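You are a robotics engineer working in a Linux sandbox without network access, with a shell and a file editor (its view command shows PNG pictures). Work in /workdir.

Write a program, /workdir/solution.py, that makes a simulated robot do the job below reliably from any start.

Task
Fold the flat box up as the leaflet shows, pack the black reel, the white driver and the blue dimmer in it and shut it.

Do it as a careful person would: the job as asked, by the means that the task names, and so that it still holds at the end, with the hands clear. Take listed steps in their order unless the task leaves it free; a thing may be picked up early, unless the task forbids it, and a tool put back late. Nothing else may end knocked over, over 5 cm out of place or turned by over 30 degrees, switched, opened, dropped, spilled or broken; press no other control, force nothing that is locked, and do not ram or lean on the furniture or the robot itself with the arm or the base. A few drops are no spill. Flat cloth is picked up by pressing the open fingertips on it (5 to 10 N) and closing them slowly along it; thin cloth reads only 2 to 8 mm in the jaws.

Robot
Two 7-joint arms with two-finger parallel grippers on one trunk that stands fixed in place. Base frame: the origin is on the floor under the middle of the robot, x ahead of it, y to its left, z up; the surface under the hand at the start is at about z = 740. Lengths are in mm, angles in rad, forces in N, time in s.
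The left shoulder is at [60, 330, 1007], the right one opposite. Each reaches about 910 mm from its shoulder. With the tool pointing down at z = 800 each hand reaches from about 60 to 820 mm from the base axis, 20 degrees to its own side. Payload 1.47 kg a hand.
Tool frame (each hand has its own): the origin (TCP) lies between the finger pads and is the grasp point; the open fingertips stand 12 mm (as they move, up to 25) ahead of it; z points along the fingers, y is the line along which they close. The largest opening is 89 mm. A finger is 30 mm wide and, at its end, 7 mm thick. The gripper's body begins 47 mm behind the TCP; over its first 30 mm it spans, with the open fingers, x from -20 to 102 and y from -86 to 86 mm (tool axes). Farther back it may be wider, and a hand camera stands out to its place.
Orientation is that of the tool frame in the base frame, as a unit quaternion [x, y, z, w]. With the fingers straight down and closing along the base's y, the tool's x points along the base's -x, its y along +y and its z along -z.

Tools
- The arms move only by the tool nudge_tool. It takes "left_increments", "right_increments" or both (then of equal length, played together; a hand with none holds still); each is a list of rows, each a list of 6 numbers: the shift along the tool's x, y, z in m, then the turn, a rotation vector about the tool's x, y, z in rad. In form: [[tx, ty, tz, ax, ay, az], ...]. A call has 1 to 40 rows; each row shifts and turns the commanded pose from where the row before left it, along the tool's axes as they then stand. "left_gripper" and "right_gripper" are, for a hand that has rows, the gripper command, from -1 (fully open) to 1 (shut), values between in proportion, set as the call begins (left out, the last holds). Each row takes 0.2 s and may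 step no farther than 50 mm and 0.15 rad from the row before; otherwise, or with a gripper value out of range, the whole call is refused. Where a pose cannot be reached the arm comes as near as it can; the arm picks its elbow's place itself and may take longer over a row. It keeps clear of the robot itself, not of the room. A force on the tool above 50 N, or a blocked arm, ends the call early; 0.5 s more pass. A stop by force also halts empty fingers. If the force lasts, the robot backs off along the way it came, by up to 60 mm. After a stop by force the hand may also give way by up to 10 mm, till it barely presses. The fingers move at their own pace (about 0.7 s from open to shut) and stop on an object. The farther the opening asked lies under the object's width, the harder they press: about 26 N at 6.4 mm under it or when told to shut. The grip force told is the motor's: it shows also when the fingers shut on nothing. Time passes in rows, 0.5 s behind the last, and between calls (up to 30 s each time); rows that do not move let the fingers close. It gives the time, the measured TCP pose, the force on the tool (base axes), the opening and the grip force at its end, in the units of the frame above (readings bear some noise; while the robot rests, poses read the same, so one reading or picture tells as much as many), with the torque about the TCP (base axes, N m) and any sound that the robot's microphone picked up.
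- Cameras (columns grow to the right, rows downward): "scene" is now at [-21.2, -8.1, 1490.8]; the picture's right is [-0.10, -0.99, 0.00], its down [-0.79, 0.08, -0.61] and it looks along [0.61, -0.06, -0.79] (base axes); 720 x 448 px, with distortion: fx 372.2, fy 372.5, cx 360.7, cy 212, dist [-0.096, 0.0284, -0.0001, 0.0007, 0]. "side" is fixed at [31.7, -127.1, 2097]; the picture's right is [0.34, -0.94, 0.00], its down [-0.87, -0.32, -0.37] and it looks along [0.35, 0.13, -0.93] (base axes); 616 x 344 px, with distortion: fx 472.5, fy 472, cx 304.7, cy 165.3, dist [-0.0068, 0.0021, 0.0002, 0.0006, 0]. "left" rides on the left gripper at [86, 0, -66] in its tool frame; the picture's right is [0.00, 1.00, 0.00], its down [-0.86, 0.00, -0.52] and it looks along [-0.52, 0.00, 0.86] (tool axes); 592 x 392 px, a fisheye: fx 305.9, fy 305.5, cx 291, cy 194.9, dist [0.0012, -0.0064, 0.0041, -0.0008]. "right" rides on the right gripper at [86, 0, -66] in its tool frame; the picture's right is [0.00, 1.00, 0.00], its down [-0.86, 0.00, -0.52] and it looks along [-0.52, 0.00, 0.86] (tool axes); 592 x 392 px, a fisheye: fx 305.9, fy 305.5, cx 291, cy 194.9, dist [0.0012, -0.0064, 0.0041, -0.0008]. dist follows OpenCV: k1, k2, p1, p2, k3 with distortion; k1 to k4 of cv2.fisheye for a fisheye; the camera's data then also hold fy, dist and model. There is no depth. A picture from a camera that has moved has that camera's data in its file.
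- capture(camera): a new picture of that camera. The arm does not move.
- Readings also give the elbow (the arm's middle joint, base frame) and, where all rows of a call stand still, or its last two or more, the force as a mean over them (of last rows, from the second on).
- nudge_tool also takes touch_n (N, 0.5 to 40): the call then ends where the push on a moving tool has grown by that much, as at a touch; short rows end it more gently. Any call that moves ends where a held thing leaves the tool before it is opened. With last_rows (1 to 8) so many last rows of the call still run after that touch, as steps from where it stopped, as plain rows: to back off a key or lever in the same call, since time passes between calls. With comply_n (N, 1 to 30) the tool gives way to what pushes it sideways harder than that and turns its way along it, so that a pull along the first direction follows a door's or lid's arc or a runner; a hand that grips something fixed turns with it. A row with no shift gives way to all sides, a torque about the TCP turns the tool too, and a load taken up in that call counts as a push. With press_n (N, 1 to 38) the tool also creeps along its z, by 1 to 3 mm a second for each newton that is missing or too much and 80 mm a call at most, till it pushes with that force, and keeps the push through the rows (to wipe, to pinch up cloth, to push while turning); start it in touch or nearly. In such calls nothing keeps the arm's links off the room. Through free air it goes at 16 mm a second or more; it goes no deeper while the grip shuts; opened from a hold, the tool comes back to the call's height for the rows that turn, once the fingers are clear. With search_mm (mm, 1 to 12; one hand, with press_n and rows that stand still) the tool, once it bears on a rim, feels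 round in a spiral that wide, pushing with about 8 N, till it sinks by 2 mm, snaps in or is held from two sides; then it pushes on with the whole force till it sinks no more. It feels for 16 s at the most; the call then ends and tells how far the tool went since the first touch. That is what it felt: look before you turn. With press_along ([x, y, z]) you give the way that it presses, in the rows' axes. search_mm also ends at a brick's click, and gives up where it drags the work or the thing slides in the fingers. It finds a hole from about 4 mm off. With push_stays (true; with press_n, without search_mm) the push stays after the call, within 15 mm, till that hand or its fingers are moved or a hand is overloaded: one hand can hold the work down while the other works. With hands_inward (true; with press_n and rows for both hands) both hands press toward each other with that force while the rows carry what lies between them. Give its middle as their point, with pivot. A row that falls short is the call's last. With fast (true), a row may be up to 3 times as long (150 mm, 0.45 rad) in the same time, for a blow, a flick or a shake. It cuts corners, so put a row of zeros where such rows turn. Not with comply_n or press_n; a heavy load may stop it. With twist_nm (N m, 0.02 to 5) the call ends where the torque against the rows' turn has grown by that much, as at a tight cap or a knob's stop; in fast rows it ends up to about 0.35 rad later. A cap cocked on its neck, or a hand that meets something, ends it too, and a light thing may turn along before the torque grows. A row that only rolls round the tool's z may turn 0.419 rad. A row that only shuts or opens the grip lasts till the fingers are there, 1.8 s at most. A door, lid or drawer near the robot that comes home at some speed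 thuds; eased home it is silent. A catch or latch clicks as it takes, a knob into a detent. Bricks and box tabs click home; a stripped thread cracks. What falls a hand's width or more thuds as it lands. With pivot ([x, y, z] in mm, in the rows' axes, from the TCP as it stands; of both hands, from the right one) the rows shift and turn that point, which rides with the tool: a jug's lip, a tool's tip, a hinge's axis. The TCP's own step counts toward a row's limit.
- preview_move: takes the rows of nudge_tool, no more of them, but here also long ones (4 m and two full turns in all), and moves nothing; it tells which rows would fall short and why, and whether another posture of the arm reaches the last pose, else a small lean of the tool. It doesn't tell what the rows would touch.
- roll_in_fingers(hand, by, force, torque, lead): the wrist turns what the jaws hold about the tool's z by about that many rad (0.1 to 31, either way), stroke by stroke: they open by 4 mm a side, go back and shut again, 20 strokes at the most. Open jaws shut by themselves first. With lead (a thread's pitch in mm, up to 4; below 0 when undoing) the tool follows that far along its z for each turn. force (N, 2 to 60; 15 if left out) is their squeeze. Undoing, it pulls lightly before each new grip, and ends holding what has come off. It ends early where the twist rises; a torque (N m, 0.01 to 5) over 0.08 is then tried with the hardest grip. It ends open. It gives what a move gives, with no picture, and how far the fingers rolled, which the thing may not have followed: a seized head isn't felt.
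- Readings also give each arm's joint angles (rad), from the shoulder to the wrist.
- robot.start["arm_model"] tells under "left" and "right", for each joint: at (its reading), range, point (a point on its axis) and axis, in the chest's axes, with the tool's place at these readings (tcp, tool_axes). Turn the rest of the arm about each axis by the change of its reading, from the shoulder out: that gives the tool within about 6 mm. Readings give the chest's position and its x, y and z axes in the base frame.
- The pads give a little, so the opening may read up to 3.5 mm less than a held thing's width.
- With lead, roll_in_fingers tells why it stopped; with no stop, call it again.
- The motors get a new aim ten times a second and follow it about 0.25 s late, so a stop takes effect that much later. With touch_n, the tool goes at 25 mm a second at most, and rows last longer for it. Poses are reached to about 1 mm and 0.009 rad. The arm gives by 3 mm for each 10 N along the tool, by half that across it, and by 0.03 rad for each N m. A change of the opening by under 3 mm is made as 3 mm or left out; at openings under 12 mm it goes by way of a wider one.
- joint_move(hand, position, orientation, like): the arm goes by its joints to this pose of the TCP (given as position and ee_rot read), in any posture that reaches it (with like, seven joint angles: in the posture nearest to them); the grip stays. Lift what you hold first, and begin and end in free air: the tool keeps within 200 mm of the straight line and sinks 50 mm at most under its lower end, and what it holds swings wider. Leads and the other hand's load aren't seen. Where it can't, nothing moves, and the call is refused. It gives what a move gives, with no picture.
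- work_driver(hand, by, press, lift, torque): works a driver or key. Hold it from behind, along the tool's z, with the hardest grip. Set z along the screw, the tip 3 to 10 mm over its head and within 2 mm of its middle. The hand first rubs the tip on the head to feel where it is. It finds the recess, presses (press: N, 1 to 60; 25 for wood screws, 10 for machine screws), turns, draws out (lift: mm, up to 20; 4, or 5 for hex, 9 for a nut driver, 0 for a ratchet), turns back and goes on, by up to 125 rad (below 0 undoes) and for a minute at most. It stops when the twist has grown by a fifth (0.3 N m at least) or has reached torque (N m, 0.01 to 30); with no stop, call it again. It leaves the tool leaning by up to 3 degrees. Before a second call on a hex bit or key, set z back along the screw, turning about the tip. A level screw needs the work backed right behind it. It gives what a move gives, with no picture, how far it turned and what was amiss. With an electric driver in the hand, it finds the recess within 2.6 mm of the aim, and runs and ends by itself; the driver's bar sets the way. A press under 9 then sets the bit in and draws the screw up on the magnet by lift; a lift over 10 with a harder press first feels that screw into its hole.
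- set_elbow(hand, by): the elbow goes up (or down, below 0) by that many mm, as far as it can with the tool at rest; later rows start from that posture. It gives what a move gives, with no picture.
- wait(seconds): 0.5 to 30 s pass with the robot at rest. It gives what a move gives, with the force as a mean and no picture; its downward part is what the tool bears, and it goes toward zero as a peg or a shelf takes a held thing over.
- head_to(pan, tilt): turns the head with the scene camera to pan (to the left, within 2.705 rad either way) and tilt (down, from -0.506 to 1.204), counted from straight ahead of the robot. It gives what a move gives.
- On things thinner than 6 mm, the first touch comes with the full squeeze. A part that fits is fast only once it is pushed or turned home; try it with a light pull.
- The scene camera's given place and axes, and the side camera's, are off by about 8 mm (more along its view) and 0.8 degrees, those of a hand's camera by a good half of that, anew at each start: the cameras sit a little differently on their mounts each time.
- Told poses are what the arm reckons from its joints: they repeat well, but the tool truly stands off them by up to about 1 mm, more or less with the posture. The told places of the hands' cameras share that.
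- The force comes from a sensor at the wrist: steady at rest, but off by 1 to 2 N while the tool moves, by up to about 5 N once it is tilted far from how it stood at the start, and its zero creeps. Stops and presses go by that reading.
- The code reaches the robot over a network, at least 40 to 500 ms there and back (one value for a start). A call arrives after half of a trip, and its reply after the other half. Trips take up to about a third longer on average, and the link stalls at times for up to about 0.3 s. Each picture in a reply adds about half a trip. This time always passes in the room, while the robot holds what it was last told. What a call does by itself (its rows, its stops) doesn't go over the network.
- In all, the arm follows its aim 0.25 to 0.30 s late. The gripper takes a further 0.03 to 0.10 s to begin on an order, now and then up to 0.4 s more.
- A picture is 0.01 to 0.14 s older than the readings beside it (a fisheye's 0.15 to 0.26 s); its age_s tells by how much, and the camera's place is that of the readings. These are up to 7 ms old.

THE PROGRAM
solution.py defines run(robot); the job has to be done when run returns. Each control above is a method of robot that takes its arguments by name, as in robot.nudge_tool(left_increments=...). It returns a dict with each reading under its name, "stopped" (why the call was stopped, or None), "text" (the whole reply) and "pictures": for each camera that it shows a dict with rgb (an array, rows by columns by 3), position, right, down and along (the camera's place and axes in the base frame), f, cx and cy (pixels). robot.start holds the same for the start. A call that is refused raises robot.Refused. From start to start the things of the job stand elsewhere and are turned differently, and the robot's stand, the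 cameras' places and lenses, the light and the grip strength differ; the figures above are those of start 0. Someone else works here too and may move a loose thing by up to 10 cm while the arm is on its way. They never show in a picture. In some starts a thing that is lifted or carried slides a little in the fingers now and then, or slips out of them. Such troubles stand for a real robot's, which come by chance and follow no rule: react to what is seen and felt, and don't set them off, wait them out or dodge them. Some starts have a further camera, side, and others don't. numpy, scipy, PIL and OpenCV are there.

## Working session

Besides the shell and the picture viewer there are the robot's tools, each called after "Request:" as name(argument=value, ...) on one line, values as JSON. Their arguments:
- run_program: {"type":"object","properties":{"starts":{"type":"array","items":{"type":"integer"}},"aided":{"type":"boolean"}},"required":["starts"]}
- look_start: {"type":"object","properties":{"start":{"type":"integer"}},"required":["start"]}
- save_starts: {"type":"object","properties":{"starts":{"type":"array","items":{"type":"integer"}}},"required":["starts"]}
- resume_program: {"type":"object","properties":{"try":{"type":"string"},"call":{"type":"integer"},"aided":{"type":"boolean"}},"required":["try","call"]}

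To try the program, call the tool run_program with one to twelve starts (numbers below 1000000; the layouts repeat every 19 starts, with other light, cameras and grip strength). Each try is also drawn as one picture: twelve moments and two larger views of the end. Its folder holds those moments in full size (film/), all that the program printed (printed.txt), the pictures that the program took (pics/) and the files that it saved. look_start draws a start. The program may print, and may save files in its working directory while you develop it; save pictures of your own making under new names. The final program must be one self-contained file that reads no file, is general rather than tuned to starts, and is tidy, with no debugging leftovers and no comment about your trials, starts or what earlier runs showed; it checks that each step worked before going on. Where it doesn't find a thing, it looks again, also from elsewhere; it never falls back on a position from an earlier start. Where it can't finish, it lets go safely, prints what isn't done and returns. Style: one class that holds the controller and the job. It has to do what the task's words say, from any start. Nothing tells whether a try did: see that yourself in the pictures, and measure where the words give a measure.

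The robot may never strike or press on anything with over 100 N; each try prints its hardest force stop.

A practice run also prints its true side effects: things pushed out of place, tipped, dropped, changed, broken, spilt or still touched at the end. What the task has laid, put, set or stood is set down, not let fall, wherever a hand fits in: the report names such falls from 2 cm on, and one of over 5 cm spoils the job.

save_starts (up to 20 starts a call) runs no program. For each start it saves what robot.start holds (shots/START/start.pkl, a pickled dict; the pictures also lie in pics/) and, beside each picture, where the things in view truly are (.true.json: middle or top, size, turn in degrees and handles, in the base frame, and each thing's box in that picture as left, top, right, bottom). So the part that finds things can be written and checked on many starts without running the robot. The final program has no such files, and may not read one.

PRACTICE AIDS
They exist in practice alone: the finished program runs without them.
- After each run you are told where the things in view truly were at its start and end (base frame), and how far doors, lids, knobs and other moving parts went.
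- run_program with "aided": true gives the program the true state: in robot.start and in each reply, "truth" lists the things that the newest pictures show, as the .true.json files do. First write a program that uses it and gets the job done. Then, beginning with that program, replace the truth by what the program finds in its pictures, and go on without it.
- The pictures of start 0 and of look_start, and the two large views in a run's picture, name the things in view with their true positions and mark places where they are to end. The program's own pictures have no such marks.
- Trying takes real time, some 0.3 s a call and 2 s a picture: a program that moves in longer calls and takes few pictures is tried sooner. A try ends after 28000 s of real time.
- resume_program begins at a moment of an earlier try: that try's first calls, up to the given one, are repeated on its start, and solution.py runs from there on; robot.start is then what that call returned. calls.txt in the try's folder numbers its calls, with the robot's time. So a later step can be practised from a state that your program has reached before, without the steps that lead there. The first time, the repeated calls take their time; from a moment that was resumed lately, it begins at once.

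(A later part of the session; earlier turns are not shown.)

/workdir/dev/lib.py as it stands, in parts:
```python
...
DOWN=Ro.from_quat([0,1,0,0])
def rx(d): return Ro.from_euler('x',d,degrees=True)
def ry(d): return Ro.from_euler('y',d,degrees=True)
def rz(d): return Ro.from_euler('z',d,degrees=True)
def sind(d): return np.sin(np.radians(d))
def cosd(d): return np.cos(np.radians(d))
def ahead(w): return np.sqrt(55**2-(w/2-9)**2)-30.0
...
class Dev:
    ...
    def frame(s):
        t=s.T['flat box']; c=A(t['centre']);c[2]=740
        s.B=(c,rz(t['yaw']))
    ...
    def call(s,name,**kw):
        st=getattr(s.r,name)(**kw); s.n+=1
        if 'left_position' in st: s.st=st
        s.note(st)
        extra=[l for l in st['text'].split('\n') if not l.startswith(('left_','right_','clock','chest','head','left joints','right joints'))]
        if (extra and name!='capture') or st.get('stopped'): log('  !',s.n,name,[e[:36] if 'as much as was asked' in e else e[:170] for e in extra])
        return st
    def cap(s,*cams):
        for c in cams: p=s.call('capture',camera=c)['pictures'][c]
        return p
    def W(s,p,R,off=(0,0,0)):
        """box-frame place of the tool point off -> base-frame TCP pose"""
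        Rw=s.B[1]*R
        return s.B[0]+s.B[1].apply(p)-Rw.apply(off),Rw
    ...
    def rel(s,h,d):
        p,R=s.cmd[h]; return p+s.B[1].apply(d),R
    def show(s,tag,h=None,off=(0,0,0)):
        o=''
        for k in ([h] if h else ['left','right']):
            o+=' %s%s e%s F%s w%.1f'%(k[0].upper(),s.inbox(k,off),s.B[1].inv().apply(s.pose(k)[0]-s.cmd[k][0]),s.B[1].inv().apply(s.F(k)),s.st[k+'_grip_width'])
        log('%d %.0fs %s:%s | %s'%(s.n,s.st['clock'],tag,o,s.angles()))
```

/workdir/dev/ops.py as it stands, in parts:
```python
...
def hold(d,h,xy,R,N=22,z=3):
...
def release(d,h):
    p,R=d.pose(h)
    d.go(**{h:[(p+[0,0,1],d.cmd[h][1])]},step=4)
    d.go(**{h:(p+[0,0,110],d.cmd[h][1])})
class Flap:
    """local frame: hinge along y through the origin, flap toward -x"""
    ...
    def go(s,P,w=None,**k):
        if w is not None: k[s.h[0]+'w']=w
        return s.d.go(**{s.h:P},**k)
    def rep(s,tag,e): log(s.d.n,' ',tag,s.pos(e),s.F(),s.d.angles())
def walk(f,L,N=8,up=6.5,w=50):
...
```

```bash
cd /workdir && cat dev/ops.py dev/e3.py dev/mk.sh dev/l.sh dev/m.py dev/cam.py dev/tr.py
```

```text
TIP=[0,0,24.3]
def Fb(d,h): return d.B[1].inv().apply(d.F(h))
def hold(d,h,xy,R,N=22,z=3):
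    low=-min(R.apply([[a,b,24.3] for a in (-15,15) for b in (-4.5,4.5)])[:,2]-R.apply(TIP)[2])
    k={h[0]+'w':0}
    d.go(**{h:[d.W([*xy,110],R,TIP),d.W([*xy,z+low+4],R,TIP)]},hold=1,**k)
    d.go(**{h:d.rel(h,[0,0,-8])},step=3,hold=2)
    for i in range(5):
        F=Fb(d,h)
        if abs(F[2]-N)<3 and np.hypot(*F[:2])<2.5: break
        d.go(**{h:d.rel(h,[0.6*F[0],0.6*F[1],-0.4*np.clip(N-F[2],-10,12)])},step=3,hold=2)
    d.show('hold',h,TIP); d.frame()
def release(d,h):
    p,R=d.pose(h)
    d.go(**{h:[(p+[0,0,1],d.cmd[h][1])]},step=4)
    d.go(**{h:(p+[0,0,110],d.cmd[h][1])})
class Flap:
    """local frame: hinge along y through the origin, flap toward -x"""
    def __init__(s,d,h,org,psi,R0): s.d=d;s.h=h;s.o=A([*org,0.]);s.Z=rz(psi);s.R0=s.Z.inv()*R0
    def off(s,e): return s.R0.inv().apply(e)
    def at(s,p,e,T=Ro.identity()): return s.d.W(s.o+s.Z.apply(p),s.Z*T*s.R0,s.off(e))
    def pos(s,e): return s.Z.inv().apply(s.d.inbox(s.h,s.off(e))-s.o)
    def F(s): return -s.Z.inv().apply(Fb(s.d,s.h))
    def go(s,P,w=None,**k):
        if w is not None: k[s.h[0]+'w']=w
        return s.d.go(**{s.h:P},**k)
    def rep(s,tag,e): log(s.d.n,' ',tag,s.pos(e),s.F(),s.d.angles())
def walk(f,L,N=8,up=6.5,w=50):
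    t=-ahead(w); b=w/2+2; EA=[15,b,t]; EB=[15,-b,t]
    T=rz(-4)*rx(-1)
    f.go([f.at([-L-7,b,100],EA,T),f.at([-L-7,b,4],EA,T)],w=w,hold=1)
    f.go(f.at([-L-6,b,-1.5],EA,T),step=3,hold=2)
    z0=f.pos(EA)[2] if f.F()[2]<-1.5 else 0.
    x=-L+2
    for i in range(6):
        f.go(f.at([x,b,z0+0.5],EA,T),step=3,hold=2)
        if f.F()[0]>N-1: break
        x+=min(0.8*(N-f.F()[0]),4)
    f.rep('push',EA); dx=f.pos(EA)[0]+L
    roll=np.degrees((up-1.2)/(2*b))
    f.go(f.at([x+0.5,b,z0+up+1],EA,rz(-4)*rx(roll)),step=2,hold=1); f.rep('lift',EB)
    f.go([f.at([x+0.5,b,z0+up+1],EA,rx(roll)),f.at([x+0.5,-b,z0+2.2],EB,rz(6)*rx(roll)),f.at([x+1,-b,z0+6.2],EB,rz(6))],step=2,hold=2); f.rep('level',EB)
    return dx
def arc(f,L,dx,top=90,w=50,push=6):
    EC=[15,0,5-ahead(w)]; P=[]
    a0=np.degrees(13/L)
    for a in np.linspace(a0,top,9):
        r=L-push*max(0,1-a/110)
        P.append(f.at([dx-r*cosd(a),0,2+r*sind(a)-10*(a/90)**2],EC,ry(-min(a-a0+5,15))))
    f.go(P,step=4,hold=2); f.rep('arc',EC)
def over(f,dx,top,wait,w=50,r=34,start=90):
    E=[15,0,-ahead(w)]
    P=[f.at([dx-r*cosd(a)-1.5*sind(a),0,1.5+r*sind(a)-1.5*cosd(a)+3*max(0,a-160)/20],E,ry(-6)) for a in np.linspace(start,top,5)]
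    f.go(P,step=8,hold=2); f.rep('over',E)
    if wait: f.d.call('wait',seconds=wait)
    f.go(P[::-1][1:]+[f.at([-25,0,40],E),f.at([-25,0,100],E)],step=15,hold=2); f.rep('off',E)
def side(d,sx):
    f=Flap(d,'right',(81.5*sx,-25),0 if sx<0 else 180,DOWN)
    dx=walk(f,48.5); arc(f,48.5,dx); over(f,dx,152,20)
def ear(d,h,sx,sy,top=160,wait=0):
    R=rx(-10*sy)*DOWN; P=[]
    for a in np.linspace(-25,top,12):
        u=A([-sind(a),cosd(a)]); n=A([cosd(a),sind(a)])
        c=40*u+n*(1.5+15*abs(n[0])+10*abs(n[1]))
        P.append([sx*(81.5+c[0]),sy*(83.2+c[1]),12])
    d.go(**{h:[d.W([*P[0][:2],100],R,TIP),d.W(P[0],R,TIP)],h[0]+'w':0})
    d.go(**{h:[d.W(p,R,TIP) for p in P]},step=10,hold=2+wait*5); d.show('ear',h,TIP)
    d.go(**{h:[d.W(p,R,TIP) for p in P[-2:4:-1]]+[d.W([*P[5][:2],100],R,TIP)]},step=20,hold=2); d.show('off',h,TIP)
def run(robot):
    d=Dev(robot); d.frame(); d.show('start')
    d.go(left=d.W([0,160,200],DOWN),right=d.W([0,-160,200],DOWN),lw=0,rw=50)
    hold(d,'left',(0,60),rx(-25)*DOWN)
    side(d,1); side(d,-1)
    d.cap('scene')
    ear(d,'right',-1,-1); ear(d,'right',1,-1)
    d.go(right=d.W([0,-160,150],DOWN))
    release(d,'left')
    hold(d,'right',(0,-130),rx(15)*DOWN,15)
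    ear(d,'left',-1,1); ear(d,'left',1,1)
    release(d,'right')
    d.go(left=d.W([0,200,200],DOWN),right=d.W([0,-200,200],DOWN))
    d.cap('scene'); d.show('end')
cat /workdir/dev/lib.py "$@" > /workdir/solution.py && python3 -m py_compile /workdir/solution.py
for d in $(ls -d /workdir/runs/* | tail -${1:-1}); do echo $d; cut -c1-230 $d/log.txt | grep -v "stopped in row"; done
import sys,glob,cv2,numpy as np,os
# montage: m.py [run-prefix|-] glob cols scale
run=sorted(glob.glob('/workdir/runs/'+(sys.argv[1] if sys.argv[1]!='-' else '')+'*'))[-1]
fs=[f for f in sorted(glob.glob(run+'/pics/'+sys.argv[2]+'.png')) if not os.path.basename(f).startswith('000')]
if len(sys.argv)>5: fs=eval('fs['+sys.argv[5]+']') if ':' in sys.argv[5] else [fs[int(i)] for i in sys.argv[5].split(',')]
c=int(sys.argv[3]); s=float(sys.argv[4]); ims=[]
for f in fs:
    im=cv2.imread(f)
    if 'left' in f or 'right' in f: im=im[::-1,::-1]
    im=cv2.resize(im,(int(592*s),int(392*s)),interpolation=cv2.INTER_AREA if s<1 else cv2.INTER_CUBIC)
    im=(255*(im/255.)**0.75).astype('u1')
    cv2.putText(im,os.path.basename(f)[:-4],(5,15),0,0.5,(0,0,255),1); ims.append(im)
while len(ims)%c: ims.append(ims[0]*0)
cv2.imwrite('/workdir/dev/a.png',np.vstack([np.hstack(ims[i:i+c]) for i in range(0,len(ims),c)]))
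import numpy as np, cv2, json
def load(path):
    p=json.load(open(path[:-4]+'.json')); p={k:(np.array(v) if isinstance(v,list) else v) for k,v in p.items()}
    p['rgb']=cv2.imread(path)[:,:,::-1].copy(); return p
def project(p,P):
    d=np.asarray(P,float)-p['position']
    x,y,z=d@p['right'],d@p['down'],d@p['along']
    k=p['dist']
    if p['model']=='fisheye':
        r=np.hypot(x,y)+1e-9; t=np.arctan2(r,z); t2=t*t
        s=t*(1+t2*(k[0]+t2*(k[1]+t2*(k[2]+t2*k[3]))))/r
        u,v=x*s,y*s; ok=t<1.08
    else:
        zz=np.maximum(z,1e-6);a,b=x/zz,y/zz; r2=a*a+b*b
        s=1+r2*(k[0]+r2*(k[1]+r2*k[4]))
        u=a*s+2*k[2]*a*b+k[3]*(r2+2*a*a); v=b*s+k[2]*(r2+2*b*b)+2*k[3]*a*b; ok=(z>0)&(r2<2.5)
    return np.where(ok,u*p['f']+p['cx'],-1e4),np.where(ok,v*p['fy']+p['cy'],-1e4)
def ortho(p,c,yaw,x0,x1,y0,y1,z,s):
    X,Y=np.meshgrid(np.arange(x0,x1,1/s),np.arange(y1,y0,-1/s))
    a=np.radians(yaw)
    P=np.stack([c[0]+np.cos(a)*X-np.sin(a)*Y,c[1]+np.sin(a)*X+np.cos(a)*Y,X*0+z],-1)
    u,v=project(p,P)
    return cv2.remap(p['rgb'],u.astype('f4'),v.astype('f4'),cv2.INTER_CUBIC)
def grid(im,x0,x1,y0,y1,s,st=20):
    o=im.copy()
    for x in range(int(np.ceil(x0/st))*st,int(x1),st):
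        cv2.line(o,(int((x-x0)*s),0),(int((x-x0)*s),im.shape[0]),(0,255,255),1)
    for y in range(int(np.ceil(y0/st))*st,int(y1),st):
        cv2.line(o,(0,int((y1-y)*s)),(im.shape[1],int((y1-y)*s)),(0,255,255),1)
    o=cv2.addWeighted(o,0.25,im,0.75,0)
    for x in range(int(np.ceil(x0/st))*st,int(x1),st): cv2.putText(o,str(x),(int((x-x0)*s)+2,12),0,0.4,(255,255,0),1)
    for y in range(int(np.ceil(y0/st))*st,int(y1),st): cv2.putText(o,str(y),(2,int((y1-y)*s)-2),0,0.4,(255,255,0),1)
    return o
import json,glob,numpy as np,pickle
def truth(i):
    T={}
    for f in sorted(glob.glob(f'/workdir/shots/{i}/pics/*.true.json')):
        for t in json.load(open(f))['things']: T[t['name']]=t
    return T
if __name__=='__main__':
    names=set()
    for i in range(19):
        T=truth(i); names|=set(T)
        s=pickle.load(open(f'/workdir/shots/{i}/start.pkl','rb'))
        print(i,*[(T[n]['centre'],T[n]['yaw']) for n in ['flat box','black reel','white driver','blue dimmer']],T['flat box']['size'],T['black reel']['size'],T['white driver']['size'],T['blue dimmer']['size'],s['chest position'])
    print(names)
    acc={}
    for i in range(19):
        T=truth(i); c=np.array(T['flat box']['centre']); 
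        a=np.radians(T['flat box']['yaw'])
        R=np.array([[np.cos(a),np.sin(a),0],[-np.sin(a),np.cos(a),0],[0,0,1]])
        for n,t in T.items():
            if 'pivot' in t:
                acc.setdefault(n,[]).append(np.r_[R@(t['centre']-c),R@(t['pivot']-c),R@t['axis'],R@(t['handles'][0]-c) if 'handles' in t else [0,0,0],t['shut_open']])
    np.set_printoptions(precision=1,suppress=True,linewidth=200)
    for n,v in acc.items(): print(n.ljust(28),len(v),np.mean(v,0),np.std(v,0).max().round(1))
```

View /workdir/start0/pics/000_scene.png

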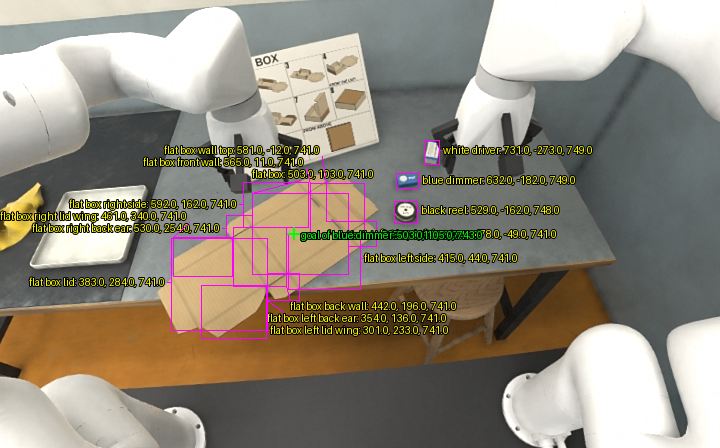

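```bash
cd /workdir && ls runs/015_start7 runs/015_start7/film runs/015_start7/pics && cat runs/015_start7/log.txt | cut -c1-200 | tail -50; cat runs/015_start7/printed.txt | tail -20; cat shots/7/pics/000_scene.true.json | head -c 6000
```

```text
runs/015_start7:
calls.txt
film
film.png
log.txt
pics
printed.txt
solution.py

runs/015_start7/film:
00_0s.png
01_15s.png
02_21s.png
03_34s.png
04_61s.png
05_76s.png
06_97s.png
07_108s.png
08_123s.png
09_141s.png
10_153s.png
11_161s.png

runs/015_start7/pics:
000_left.json
000_left.png
000_right.json
000_right.png
000_scene.json
000_scene.png
000_side.json
000_side.png
037_scene.json
037_scene.png
066_scene.json
066_scene.png
0 0s start: L[  3.1  58.5 307.4] e[0. 0. 0.] F[0. 0. 0.] w88.9 R[-104.4 -286.8  342.3] e[0. 0. 0.] F[0. 0. 0.] w88.9 | box[457, 28, 741] y5 t0
5 11s hold: L[ 0.4 60.1  3.6] e[ 2.8 -2.8  9. ] F[-0.1 -0.9 19.9] w0.0 | box[458, 28, 741] y5 t0
11   push [-44.9  28.8   1.8] [ 7.  -1.2  0.7] box[455, 28, 741] y4 t0 RS=1.6
12   lift [-46.8 -24.3   2.5] [ 5.9 -1.8  1.3] box[454, 28, 741] y4 t0 RS=8.2
13   level [-43.5 -24.5   5.7] [ 7.4 -0.8  2.9] box[454, 27, 741] y3 t0 RS=12.2
14   arc [ 1.1  0.4 42. ] [ 4.7 -0.3 -2.1] box[453, 27, 741] y3 t0 RS=86.6
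15   over [29.6 -1.1 24.9] [ 3.9  1.  -7.2] box[453, 27, 741] y3 t0 RBE=-3.9 RFE=-3.9 RS=136.7
17   off [-24.1   0.2 100.1] [-0.2  0.1 -0. ] box[453, 27, 741] y3 t0 RS=82.1
20   push [-51.7  27.7   0.2] [ 8.4  0.2 -3.3] box[455, 28, 741] y3 t0 RS=82.1
21   lift [-54.  -26.9   0.3] [5.4 0.4 1.6] box[456, 28, 741] y4 t0 LS=5.7 RS=82.1
22   level [-49.1 -28.4   3.5] [5.1 0.5 2.5] box[458, 28, 741] y4 t0 LS=8.7 RS=82.1
23   arc [-6.   1.4 39.4] [ 5.3  0.4 -1.3] box[462, 30, 741] y6 t0 LS=77.3 RS=82.1
24   over [25.7  2.5 22.6] [ 4.8  0.6 -8.5] box[462, 30, 741] y6 t0 LBE=-5.2 LFE=-5.2 LS=137.4 RS=82.1
26   off [-24.8   1.3  99.9] [-0.2 -0.3  0.2] box[462, 30, 741] y6 t0 LS=82.3 RS=82.1
29 108s ear: R[-49.6 -52.3  12.9] e[ 0.1 -0.2  0.9] F[ 0.7 -0.4  0.4] w0.0 | box[462, 30, 741] y6 t0 LFE=159.5 LS=78.2 RS=82.1
30 112s off: R[ -56.4 -118.9   99.2] e[-0.   0.2 -0.8] F[ 0.3 -0.1 -0.5] w0.0 | box[461, 30, 741] y6 t0 LFE=83.6 LS=78.2 RS=82.1
32 120s ear: R[ 49.7 -51.5  13. ] e[-0.2  0.5  1. ] F[-0.6 -0.   0. ] w0.0 | box[461, 30, 741] y6 t0 LFE=83.6 LS=78.2 RFE=148.7 RS=80
33 123s off: R[  56.6 -118.7   99.8] e[ 0.3  0.3 -0.2] F[ 0.6  0.2 -0.3] w0.0 | box[461, 30, 741] y6 t0 LFE=83.6 LS=78.2 RFE=77.5 RS=79.2
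40 134s hold: R[   0.2 -130.1    3. ] e[2.8 1.2 6.8] F[-1.1 -0.2 14.3] w0.0 | box[461, 30, 742] y6 t0 LFE=83.5 LS=78.2 RFE=77.5 RS=79.2
42 141s ear: L[-49.1  51.8  12.9] e[ 0.7 -0.3  0.9] F[ 1.  -0.1  0.7] w0.0 | box[461, 30, 742] y6 t0 LBE=154.6 LFE=83.5 LS=79.4 RFE=77.5 RS=79.2
43 145s off: L[-55.7 118.5 100.5] e[ 0.7 -0.3  0.5] F[ 0.2 -0.3  0.4] w0.0 | box[461, 30, 742] y6 t0 LBE=80.9 LFE=83.5 LS=79.3 RFE=77.5 RS=79.2
45 153s ear: L[49.1 52.9 12. ] e[-0.8  0.6 -0. ] F[-0.3  0.1  0.4] w0.0 | box[461, 30, 742] y6 t0 LBE=80.9 LFE=83.5 LS=79.3 RBE=153.1 RFE=77.5 RS=79.3
46 156s off: L[ 56.1 118.9  99.5] e[-0.3 -0.  -0.5] F[ 0.3 -0.3  0.4] w0.0 | box[461, 30, 742] y6 t0 LBE=80.9 LFE=83.5 LS=79.3 RBE=79.8 RFE=77.5 RS=79
50 160s end: L[  0.8 199.4 201.6] e[ 0.8 -0.6  1.6] F[ 0.1 -0.5  0.7] w0.0 R[  -0.3 -199.7  200.2] e[-0.3  0.3  0.2] F[ 0.5  0.5 -0.1] w0.0 | box[461, 30, 742] y6 t0 LBE=80.9 LFE=83.5 RBE=79.8 RFE=77.
{"time_s": 0.0, "things": [{"name": "flat box", "centre": [457.0, 28.0, 741.0], "size": [163.0, 173.0, 3.0], "yaw": 5.0, "tilt": 0, "foot_top_z": [740.0, 743.0], "box": [277, 206, 351, 271]}, {"name": "black reel", "centre": [365.0, -288.0, 748.0], "size": [56.0, 56.0, 16.0], "yaw": -18.0, "tilt": 0, "foot_top_z": [740.0, 756.0], "box": [424, 233, 446, 254]}, {"name": "flat box inside", "top": [457.0, 30.0, 743.0], "size": [136.0, 136.0], "yaw": 5.0}, {"name": "white driver", "centre": [465.0, -347.0, 749.0], "size": [80.0, 34.0, 18.0], "yaw": 151.0, "tilt": 0, "foot_top_z": [740.0, 758.0], "box": [434, 196, 451, 223]}, {"name": "blue dimmer", "centre": [636.0, -242.0, 749.0], "size": [52.0, 34.0, 19.0], "yaw": -98.0, "tilt": 0, "foot_top_z": [740.0, 759.0], "box": [383, 166, 401, 178]}, {"name": "flat box back wall", "centre": [448.0, 139.0, 741.0], "moves": "turns",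 "axis": [1.0, 0.09, 0.0], "pivot": [450.0, 115.0, 741.0], "now": -0.0, "shut_open": [90.0, 0.0], "box": [259, 219, 286, 275]}, {"name": "flat box right back ear", "centre": [553.0, 148.0, 741.0], "handles": [[547.0, 168.0, 741.0]], "moves": "turns", "axis": [1.0, 0.09, 0.0], "pivot": [556.0, 120.0, 741.0], "now": 0.0, "shut_open": [90.0, 0.0], "box": [256, 206, 278, 224]}, {"name": "flat box right side", "centre": [563.0, 38.0, 741.0], "moves": "turns", "axis": [0.09, -1.0, 0.0], "pivot": [538.0, 35.0, 741.0], "now": 0.0, "shut_open": [90.0, 0.0], "box": [275, 193, 335, 219]}, {"name": "flat box left back ear", "centre": [342.0, 130.0, 741.0], "handles": [[350.0, 151.0, 741.0]], "moves": "turns", "axis": [1.0, 0.09, 0.0], "pivot": [344.0, 102.0, 741.0], "now": 0.0, "shut_open": [90.0, 0.0], "box": [266, 271, 290, 291]}, {"name": "flat box left side", "centre": [351.0, 19.0, 741.0], "moves": "turns", "axis": [-0.09, 1.0, 0.0], "pivot": [376.0, 21.0, 741.0], "now": 0.0, "shut_open": [90.0, 0.0], "box": [286, 253, 355, 288]}, {"name": "flat box lid", "centre": [438.0, 245.0, 741.0], "moves": "turns", "axis": [1.0, 0.09, 0.0], "pivot": [445.0, 164.0, 741.0], "now": 0.0, "shut_open": [90.0, 0.0], "box": [201, 225, 267, 291]}, {"name": "flat box front wall", "centre": [467.0, -82.0, 741.0], "moves": "turns", "axis": [-1.0, -0.09, 0.0], "pivot": [464.0, -58.0, 741.0], "now": -0.0, "shut_open": [90.0, 0.0], "box": [337, 202, 370, 254]}, {"name": "flat box right lid wing", "centre": [534.0, 256.0, 741.0], "handles": [[547.0, 269.0, 741.0]], "moves": "turns", "axis": [0.09, -1.0, 0.0], "pivot": [515.0, 252.0, 741.0], "now": 0.0, "shut_open": [90.0, 0.0], "box": [203, 217, 257, 239]}, {"name": "flat box left lid wing", "centre": [343.0, 240.0, 741.0], "handles": [[328.0, 250.0, 741.0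]], "moves": "turns", "axis": [-0.09, 1.0, 0.0], "pivot": [362.0, 238.0, 741.0], "now": 0.0, "shut_open": [90.0, 0.0], "box": [205, 273, 264, 304]}, {"name": "flat box wall top", "centre": [469.0, -110.0, 741.0], "moves": "turns", "axis": [-1.0, -0.09, 0.0], "pivot": [469.0, -107.0, 741.0], "now": -0.0, "shut_open": [90.0, 0.0], "box": [353, 202, 371, 248]}, {"name": "flat box right front ear", "centre": [572.0, -75.0, 741.0], "handles": [[570.0, -98.0, 741.0]], "moves": "turns", "axis": [-1.0, -0.09, 0.0], "pivot": [571.0, -45.0, 741.0], "now": -0.0, "shut_open": [90.0, 0.0], "box": [331, 191, 354, 206]}]}
```

View /workdir/dev/leaf0.png

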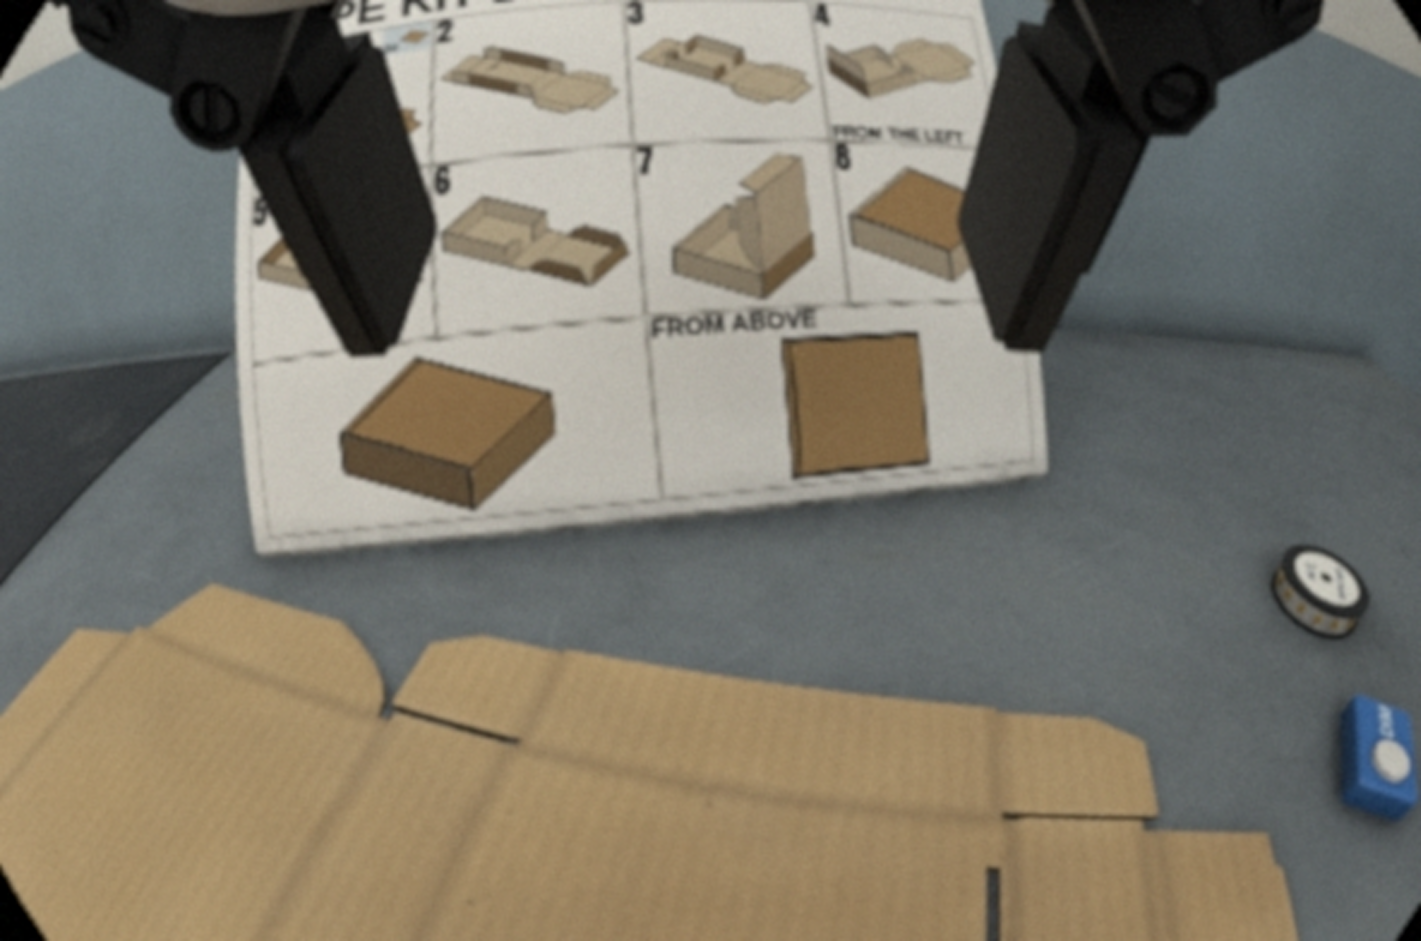

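View /workdir/runs/015_start7/film.png

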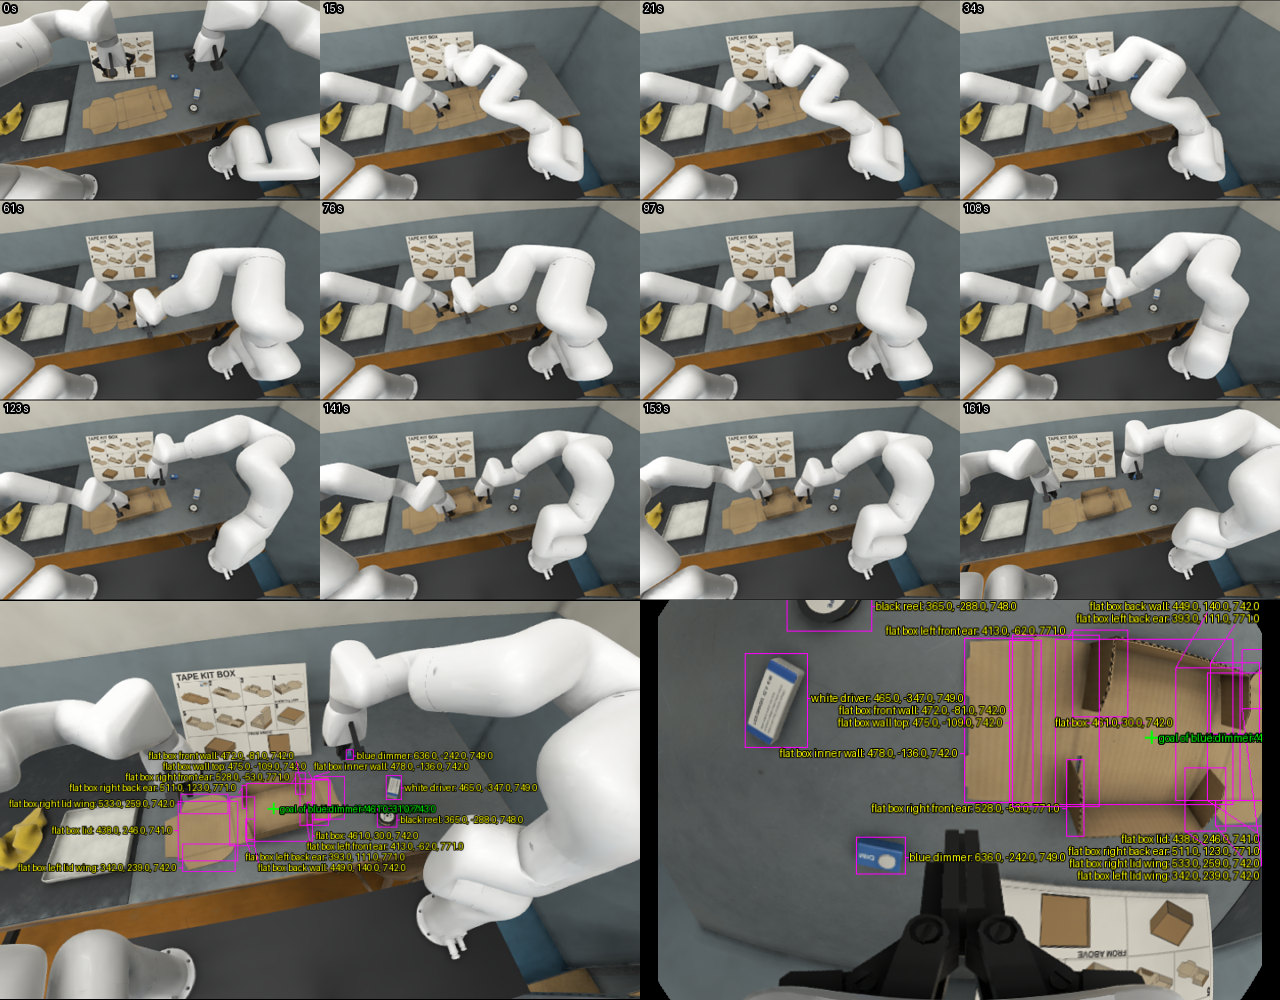

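```bash
cd /workdir && python3 dev/tr.py | tail -18; tail -5 runs/015_start7/calls.txt
```

```text
15 ([360.0, -9.0, 741.0], 5.0) ([530.0, -311.0, 748.0], 89.0) ([419.0, -312.0, 749.0], -59.0) ([263.0, -233.0, 749.0], 105.0) [163.0, 173.0, 3.0] [56.0, 56.0, 16.0] [80.0, 34.0, 18.0] [52.0, 34.0, 19.0] [0.1, 0.1, 1007.0]
16 ([478.0, 124.0, 741.0], -15.0) ([486.0, -155.0, 748.0], -94.0) ([671.0, -30.0, 749.0], -105.0) ([652.0, -139.0, 749.0], -10.0) [163.0, 173.0, 3.0] [56.0, 56.0, 16.0] [80.0, 34.0, 18.0] [52.0, 34.0, 19.0] [0.1, -0.0, 1007.1]
17 ([526.0, 218.0, 741.0], 14.0) ([441.0, -97.0, 748.0], 175.0) ([619.0, -241.0, 749.0], 55.0) ([600.0, -66.0, 749.0], -147.0) [163.0, 173.0, 3.0] [56.0, 56.0, 16.0] [80.0, 34.0, 18.0] [52.0, 34.0, 19.0] [-0.0, -0.0, 1007.0]
18 ([506.0, 172.0, 741.0], -12.0) ([657.0, -138.0, 748.0], 144.0) ([384.0, -144.0, 749.0], 46.0) ([556.0, -102.0, 749.0], -34.0) [163.0, 173.0, 3.0] [56.0, 56.0, 16.0] [80.0, 34.0, 18.0] [52.0, 34.0, 19.0] [0.1, 0.1, 1006.9]
{'flat box right side', 'flat box right back ear', 'flat box', 'box leaflet', 'flat box left side', 'flat box inside', 'flat box front wall', 'black reel', 'flat box left back ear', 'flat box inner wall', 'flat box right lid wing', 'flat box right front ear', 'white driver', 'flat box wall top', 'flat box back wall', 'flat box left lid wing', 'blue dimmer', 'flat box left front ear', 'flat box lid'}
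flat box back wall           19 [ -0.1 111.3   0.   -0.1  86.6   0.    1.    0.    0.    0.    0.    0.   90.    0. ] 0.8
flat box left back ear       18 [-106.   110.7    0.  -106.8   83.2    0.     1.     0.     0.   -96.1  131.6    0.    90.     0. ] 0.7
flat box left side           19 [-106.2   -0.1    0.   -81.4   -0.1    0.    -0.     1.     0.     0.     0.     0.    90.     0. ] 0.5
flat box right back ear      18 [106.  110.9   0.  106.7  83.2   0.    1.    0.    0.  101.7 131.7   0.   90.    0. ] 0.8
flat box right side          19 [106.2   0.1   0.   81.5   0.3   0.    0.   -1.    0.    0.    0.    0.   90.    0. ] 0.7
flat box lid                 14 [ -0.3 217.5   0.   -0.4 135.8   0.    1.    0.    0.    0.    0.    0.   90.    0. ] 1.1
flat box left lid wing       8 [ -96.1  220.5    0.   -77.1  217.4    0.    -0.     1.     0.  -110.1  231.9    0.    90.     0. ] 1.4
flat box front wall          19 [   0.2 -111.2    0.     0.1  -86.7    0.    -1.    -0.     0.     0.     0.     0.    90.     0. ] 0.5
flat box left front ear      14 [-105.8 -112.7    0.  -106.7  -83.4    0.    -1.    -0.     0.   -96.  -135.3    0.    90.     0. ] 0.7
flat box right lid wing      7 [ 96.  220.8   0.   76.9 217.6   0.    0.   -1.    0.  109.6 232.    0.   90.    0. ] 1.4
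flat box wall top            19 [   0.2 -139.1    0.     0.1 -135.6    0.    -1.    -0.     0.     0.     0.     0.    90.     0. ] 0.7
flat box right front ear     14 [ 106.2 -112.2    0.   106.8  -83.     0.    -1.    -0.     0.   101.9 -135.1    0.    90.     0. ] 0.9
flat box inner wall          13 [   0.4 -166.7    0.     0.3 -142.4    0.    -1.    -0.     0.     0.4 -182.7    0.    90.     0. ] 0.9
46 156.0 s nudge_tool
47 157.3 s nudge_tool
48 158.7 s nudge_tool
49 160.2 s nudge_tool
50 160.4 s capture
```

```bash
cd /workdir && cat > dev/e4.py <<'EOF'
def front_lift(d):
    f=Flap(d,'right',(0,-86.5),90,rz(-90)*DOWN)
    w=70
    dx=walk(f,104.8,w=w,N=7)
    EC=[15,0,5-ahead(w)]; P=[]
    for a in np.linspace(7,90,10):
        r=104.8-6*min(1,a/10)-6*a/90
        P.append(f.at([dx-r*cosd(a),0,2+r*sind(a)-10*(a/90)**2],EC,ry(-min(a-2,15))))
    f.go(P,step=6,hold=2); f.rep('arc',EC)
    d.call('wait',seconds=10)
    f.go([f.at([-70,0,100],EC),f.at([-70,0,150],EC)],step=20,hold=2); f.rep('off',EC)
def roll(d):
    w=40; h='right'
    def at(y,z,th,w):  # inner edge of the outer fingertip
        return d.W([0,y,z],rx(th)*DOWN,[0,-w/2,ahead(w)])
    U=lambda w:[0,w/2,ahead(w)]
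    d.go(right=[at(-190,110,55,w),at(-190,48,55,w)],rw=w); d.show('pre',h,U(w))
    d.go(right=at(-115,48,55,w),step=10,hold=2); d.show('up',h,U(w))
    d.go(right=at(-89,42,55,w),step=5,hold=2); d.show('45',h,U(w))
    d.cap('scene','right')
    d.go(right=at(-88,40,25,w),step=5,turn=0.08,hold=2); d.show('th25',h,U(w))
    d.go(right=at(-88,36,0,w),step=5,turn=0.08,hold=2); d.show('th0',h,U(w))
    d.cap('right')
    d.go(right=at(-88,26,0,w),step=3,hold=2); d.show('z26',h,U(w))
    for w,z in ((32,20),(24,16),(16,14),(10,12)):
        d.go(right=at(-88,z,0,w),rw=w,step=3,hold=3); d.show('w%d'%w,h,U(w))
    d.cap('right')
    d.go(right=[],rw=0,hold=5); d.show('pinch',h,U(w))
    d.go(right=[],rw=30,hold=5); d.show('open',h,U(w))
    d.go(right=d.rel(h,[0,0,120]),hold=2); d.show('off',h,U(w))
def run(robot):
    d=Dev(robot); d.frame(); d.show('start')
    hold(d,'left',(0,30),rx(-35)*DOWN,30)
    front_lift(d)
    roll(d)
    release(d,'left')
    d.go(left=d.W([0,200,200],DOWN),right=d.W([0,-100,200],DOWN))
    d.cap('scene','right'); d.show('end')
EOF
sh dev/mk.sh dev/ops.py dev/e4.py
```

```text
(no output)
```

Request:
resume_program(try="runs/015_start7", call=50, aided=true)

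```text
start 7: the program ran to its end; ended at 241 s after 37 calls; force stops 0; side effects: none; picture: runs/016_start7/film.png
truly, at the start (base frame, mm): flat box middle [457.0, 28.0, 741.0], turned 5.0 degrees; black reel middle [365.0, -288.0, 748.0], turned -18.0 degrees; flat box inside top [457.0, 30.0, 743.0], turned 5.0 degrees; white driver middle [465.0, -347.0, 749.0], turned 151.0 degrees; blue dimmer middle [636.0, -242.0, 749.0], turned -98.0 degrees; flat box back wall middle [448.0, 139.0, 741.0], turned to -0.0 degrees (shut 90.0, open 0.0); flat box right back ear middle [553.0, 148.0, 741.0], turned to 0.0 degrees (shut 90.0, open 0.0); flat box right side middle [563.0, 38.0, 741.0], turned to 0.0 degrees (shut 90.0, open 0.0); flat box left back ear middle [342.0, 130.0, 741.0], turned to 0.0 degrees (shut 90.0, open 0.0); flat box left side middle [351.0, 19.0, 741.0], turned to 0.0 degrees (shut 90.0, open 0.0); flat box lid middle [438.0, 245.0, 741.0], turned to 0.0 degrees (shut 90.0, open 0.0); flat box front wall middle [467.0, -82.0, 741.0], turned to -0.0 degrees (shut 90.0, open 0.0); flat box right lid wing middle [534.0, 256.0, 741.0], turned to 0.0 degrees (shut 90.0, open 0.0); flat box left lid wing middle [343.0, 240.0, 741.0], turned to 0.0 degrees (shut 90.0, open 0.0); flat box wall top middle [469.0, -110.0, 741.0], turned to -0.0 degrees (shut 90.0, open 0.0); flat box right front ear middle [572.0, -75.0, 741.0], turned to -0.0 degrees (shut 90.0, open 0.0)
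truly, at the end (base frame, mm): flat box middle [461.0, 31.0, 742.0], turned 6.0 degrees; black reel middle [365.0, -288.0, 748.0], turned -18.0 degrees; flat box inside top [461.0, 32.0, 743.0], turned 6.0 degrees; white driver middle [465.0, -347.0, 749.0], turned 151.0 degrees; blue dimmer middle [636.0, -242.0, 749.0], turned -98.0 degrees; flat box inner wall middle [475.0, -99.0, 808.0], turned to -3.3 degrees (shut 90.0, open 0.0); flat box wall top middle [473.0, -84.0, 786.0], turned to 0.9 degrees (shut 90.0, open 0.0); flat box right front ear middle [534.0, -49.0, 775.0], turned to 82.5 degrees (shut 90.0, open 0.0); flat box left front ear middle [407.0, -62.0, 775.0], turned to 83.5 degrees (shut 90.0, open 0.0); flat box front wall middle [472.0, -69.0, 762.0], turned to 57.4 degrees (shut 90.0, open 0.0); flat box lid middle [439.0, 247.0, 741.0], turned to -0.0 degrees (shut 90.0, open 0.0); flat box left back ear middle [387.0, 111.0, 774.0], turned to 80.8 degrees (shut 90.0, open 0.0); flat box right back ear middle [517.0, 125.0, 774.0], turned to 79.8 degrees (shut 90.0, open 0.0); flat box back wall middle [450.0, 141.0, 742.0], turned to 0.0 degrees (shut 90.0, open 0.0); flat box left lid wing middle [343.0, 240.0, 742.0], turned to 0.0 degrees (shut 90.0, open 0.0); flat box right lid wing middle [534.0, 260.0, 742.0], turned to 0.0 degrees (shut 90.0, open 0.0)
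truly, parts that move: flat box back wall turns from 90 (shut) to 0 (open) degrees: -0 at the start, -0 to -0 on the way, 0 at the end; flat box right back ear turns from 90 (shut) to 0 (open) degrees: 0 at the start, -7 to 153.1 on the way, 79.8 at the end; flat box right side turns from 90 (shut) to 0 (open) degrees: 0 at the start, 0 to 137.9 on the way, 68.1 at the end; flat box left back ear turns from 90 (shut) to 0 (open) degrees: 0 at the start, -7.5 to 154.6 on the way, 80.8 at the end; flat box left side turns from 90 (shut) to 0 (open) degrees: 0 at the start, 0 to 138.1 on the way, 68.1 at the end; flat box lid turns from 90 (shut) to 0 (open) degrees: 0 at the start, 0 to 0 on the way, -0 at the end; flat box front wall turns from 90 (shut) to 0 (open) degrees: -0 at the start, -0 to 103.7 on the way, 57.4 at the end; flat box right lid wing turns from 90 (shut) to 0 (open) degrees: 0 at the start, 0 to 0 on the way, 0 at the end
```

```bash
cd /workdir && sh dev/l.sh
```

```text
/workdir/runs/016_start7
0 160s start: L[  0.7 200.  201.4] e[0. 0. 0.] F[ 0.2 -0.3  0.1] w0.0 R[  -0.  -199.3  200. ] e[0. 0. 0.] F[ 0.4  0.5 -0.2] w0.0 | box[461, 30, 742] y6 t0 LBE=80.9 LFE=83.5 RBE=79.8 RFE=77.5
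6 171s hold: L[-0.1 29.3  4.4] e[ 4.4 -2.7 13.7] F[-0.4 -0.4 29.5] w0.0 | box[461, 30, 741] y6 t0 LBE=80.9 LFE=83.5 LS=79.3 RBE=79.8 RFE=77.5 RS=79
10   push [-106.2   36.4    0.1] [ 6.1 -0.3 -1. ] box[461, 30, 741] y6 t0 LBE=80.9 LFE=83.5 LS=79.3 RBE=79.8 RFE=77.5 RS=79
11   lift [-110.2  -37.1    1.4] [ 7.3 -0.8  0.3] box[461, 30, 741] y6 t0 FW=2.6 IW=1.1 LBE=80.9 LFE=83.5 LS=79.3 RBE=79.8 RFE=77.5 RS=79 WT=1.5
12   level [-105.3  -37.9    5.9] [ 5.8 -0.4  0.1] box[461, 30, 741] y6 t0 FW=4 IW=2.1 LBE=80.9 LFE=83.5 LS=79.3 RBE=79.8 RFE=77.5 RS=79 WT=2.6
13   arc [-0.8 -0.7 84.6] [ 1.3 -0.2 -0.6] box[461, 30, 741] y6 t0 FW=87.1 IW=5.1 LBE=80.9 LFE=88.9 LS=79.2 RBE=79.8 RFE=88.8 RS=77.2 WT=7.3
15   off [-70.    0.3 149.6] [-0.7  0.3  0.5] box[461, 30, 741] y6 t0 FW=49.4 IW=1.3 LBE=80.9 LFE=83.6 LS=79.2 RBE=79.8 RFE=77.5 RS=77.2 WT=2.4
16 208s pre: R[   0.1 -167.5   80.6] e[ 0.3 -0.4 -0.1] F[ 0.6 -0.6 -0.3] w39.9 | box[461, 30, 741] y6 t0 FW=49.4 IW=1.3 LBE=80.9 LFE=83.6 LS=79.2 RBE=79.8 RFE=77.5 RS=77.2 WT=2.4
17 211s up: R[  0.3 -92.3  81.1] e[ 0.4 -0.2  0.5] F[ 1.  -0.7 -0.6] w39.9 | box[461, 30, 741] y6 t0 FW=58.4 IW=1.3 LBE=80.9 LFE=83.6 LS=79.2 RBE=79.8 RFE=79.8 RS=76.7 WT=2.4
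18 213s 45: R[  0.5 -67.6  77.1] e[ 0.5 -1.6  2.5] F[ 0.4 -3.9  3.3] w40.9 | box[461, 30, 741] y6 t0 FW=83.7 IW=-2.9 LBE=80.9 LFE=88.1 LS=79.1 RBE=79.8 RFE=87.8 RS=76.7 WT=-2.4
21 216s th25: R[  0.1 -52.4  56.9] e[-0.  -0.6  0.1] F[-0.3 -2.4 -0.7] w40.2 | box[461, 30, 741] y6 t0 FW=86.9 IW=-1.4 LBE=80.9 LFE=88.9 LS=79.1 RBE=79.8 RFE=88.7 RS=76.7
22 219s th0: R[ -0.1 -48.1  37.2] e[-0.2 -0.1  1.3] F[ 0.4 -0.8  0. ] w40.2 | box[461, 30, 741] y6 t0 FW=89.1 LBE=80.9 LFE=89.4 LS=79.1 RBE=79.8 RFE=89.4 RS=76.7 WT=1
24 221s z26: R[  0.5 -47.   33.2] e[0.4 1.1 7.2] F[-3.2 -2.7 15.1] w40.9 | box[461, 30, 741] y6 t0 FW=90.3 LBE=80.9 LFE=89.9 LS=79.1 RBE=79.8 RFE=89.9 RS=76.7
25 223s w32: R[  0.6 -53.2  32.2] e[ 0.5  3.  12.3] F[-5.7 -3.3 24.4] w34.3 | box[461, 30, 741] y6 t0 FW=91.8 IW=-2.1 LBE=80.9 LFE=98.4 LS=78.9 RBE=79.8 RFE=96.7 RS=76.6
26 225s w24: R[  0.9 -60.2  31.7] e[ 0.8  3.8 15.7] F[-7.4 -5.1 32.4] w27.6 | box[461, 30, 741] y6 t0 FW=93.3 IW=-5 LBE=80.9 LFE=107.7 LS=78.6 RBE=79.8 RFE=103.7 RS=76.5 WT=-3.1
27 227s w16: R[  0.5 -67.5  30.8] e[ 0.5  4.5 16.8] F[-7.2 -5.5 34.3] w17.8 | box[461, 30, 741] y6 t0 FW=94.9 IW=-7.4 LBE=80.9 LFE=119.9 LS=77.5 RBE=79.8 RFE=114.3 RS=76.1 WT=-5.2
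28 228s w10: R[  1.1 -72.9  28.3] e[ 1.   5.  16.2] F[-8.9 -5.  31.9] w11.2 | box[461, 30, 741] y6 t0 FW=103.3 IW=-18.2 LBE=80.9 LFE=145.2 LS=70.7 RBE=79.8 RFE=149 RS=71.9 WT=-13.1
30 231s pinch: R[  1.  -71.7  28.8] e[ 1.   6.2 16.7] F[-5.8 -2.2 32.5] w7.7 | box[461, 30, 741] y6 t0 FW=103.7 IW=-16.9 LBE=80.9 LFE=143.9 LS=68.4 RBE=79.8 RFE=143.9 RS=68.5 WT=-12.2
31 234s open: R[  1.1 -75.9  32.5] e[ 1.1  2.2 20.5] F[-0.3  0.   3. ] w30.1 | box[461, 30, 741] y6 t0 FW=89.1 IW=-3.4 LBE=80.9 LFE=89.2 LS=68.1 RBE=79.8 RFE=89.2 RS=68.1 WT=1.3
32 236s off: R[  0.5 -77.8 131.5] e[ 0.3  0.2 -0.5] F[ 0.1  0.6 -0.3] w30.1 | box[461, 30, 741] y6 t0 FW=57.5 IW=-3.3 LBE=80.8 LFE=83.6 LS=68.1 RBE=79.8 RFE=82.6 RS=68.1
37 241s end: L[  0.3 199.7 200.4] e[ 0.3 -0.3  0.4] F[ 0.1 -0.5  0.2] w0.0 R[   0.  -100.1  199.9] e[ 0.  -0.1 -0.1] F[-0.2  0.2 -0.4] w30.1 | box[461, 31, 742] y6 t0 FW=57.4 IW=-3.3 LBE=80.8 LFE=83.5 RBE=79.8 RFE=82.5
```

```bash
cd /workdir && cat > dev/e5.py <<'EOF'
def roll(d):
    w=40; h='right'
    def at(y,z,th,w):  # inner edge of the outer fingertip
        return d.W([0,y,z],rx(th)*DOWN,[0,-w/2,ahead(w)])
    U=lambda w:[0,w/2,ahead(w)]
    d.go(right=[at(-215,110,35,w),at(-215,25,35,w)],rw=w); d.show('pre',h,U(w))
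    d.go(right=[at(-175,35,40,w),at(-115,48,55,w)],step=10,hold=2); d.show('up',h,U(w))
    d.go(right=at(-100,46,55,w),step=5,hold=2); d.show('20',h,U(w))
    d.go(right=at(-89,42,55,w),step=5,hold=2); d.show('45',h,U(w))
    d.cap('scene','right')
    d.go(right=at(-88,40,25,w),step=5,turn=0.08,hold=2); d.show('th25',h,U(w))
    d.go(right=at(-88,36,0,w),step=5,turn=0.08,hold=2); d.show('th0',h,U(w))
    d.cap('right')
    d.go(right=at(-88,26,0,w),step=3,hold=2); d.show('z26',h,U(w))
    for w,z in ((32,20),(24,16),(16,14),(10,12)):
        d.go(right=at(-88,z,0,w),rw=w,step=3,hold=3); d.show('w%d'%w,h,U(w))
    d.cap('right')
    d.go(right=[],rw=0,hold=5); d.show('pinch',h,U(w))
    d.go(right=[],rw=30,hold=5); d.show('open',h,U(w))
    d.go(right=d.rel(h,[0,0,120]),hold=2); d.show('off',h,U(w))
def run(robot):
    d=Dev(robot); d.frame(); d.show('start')
    roll(d)
    release(d,'left')
    d.go(left=d.W([0,200,200],DOWN),right=d.W([0,-100,200],DOWN))
    d.cap('scene','right'); d.show('end')
EOF
sh dev/mk.sh dev/ops.py dev/e5.py
```

```text
(no output)
```

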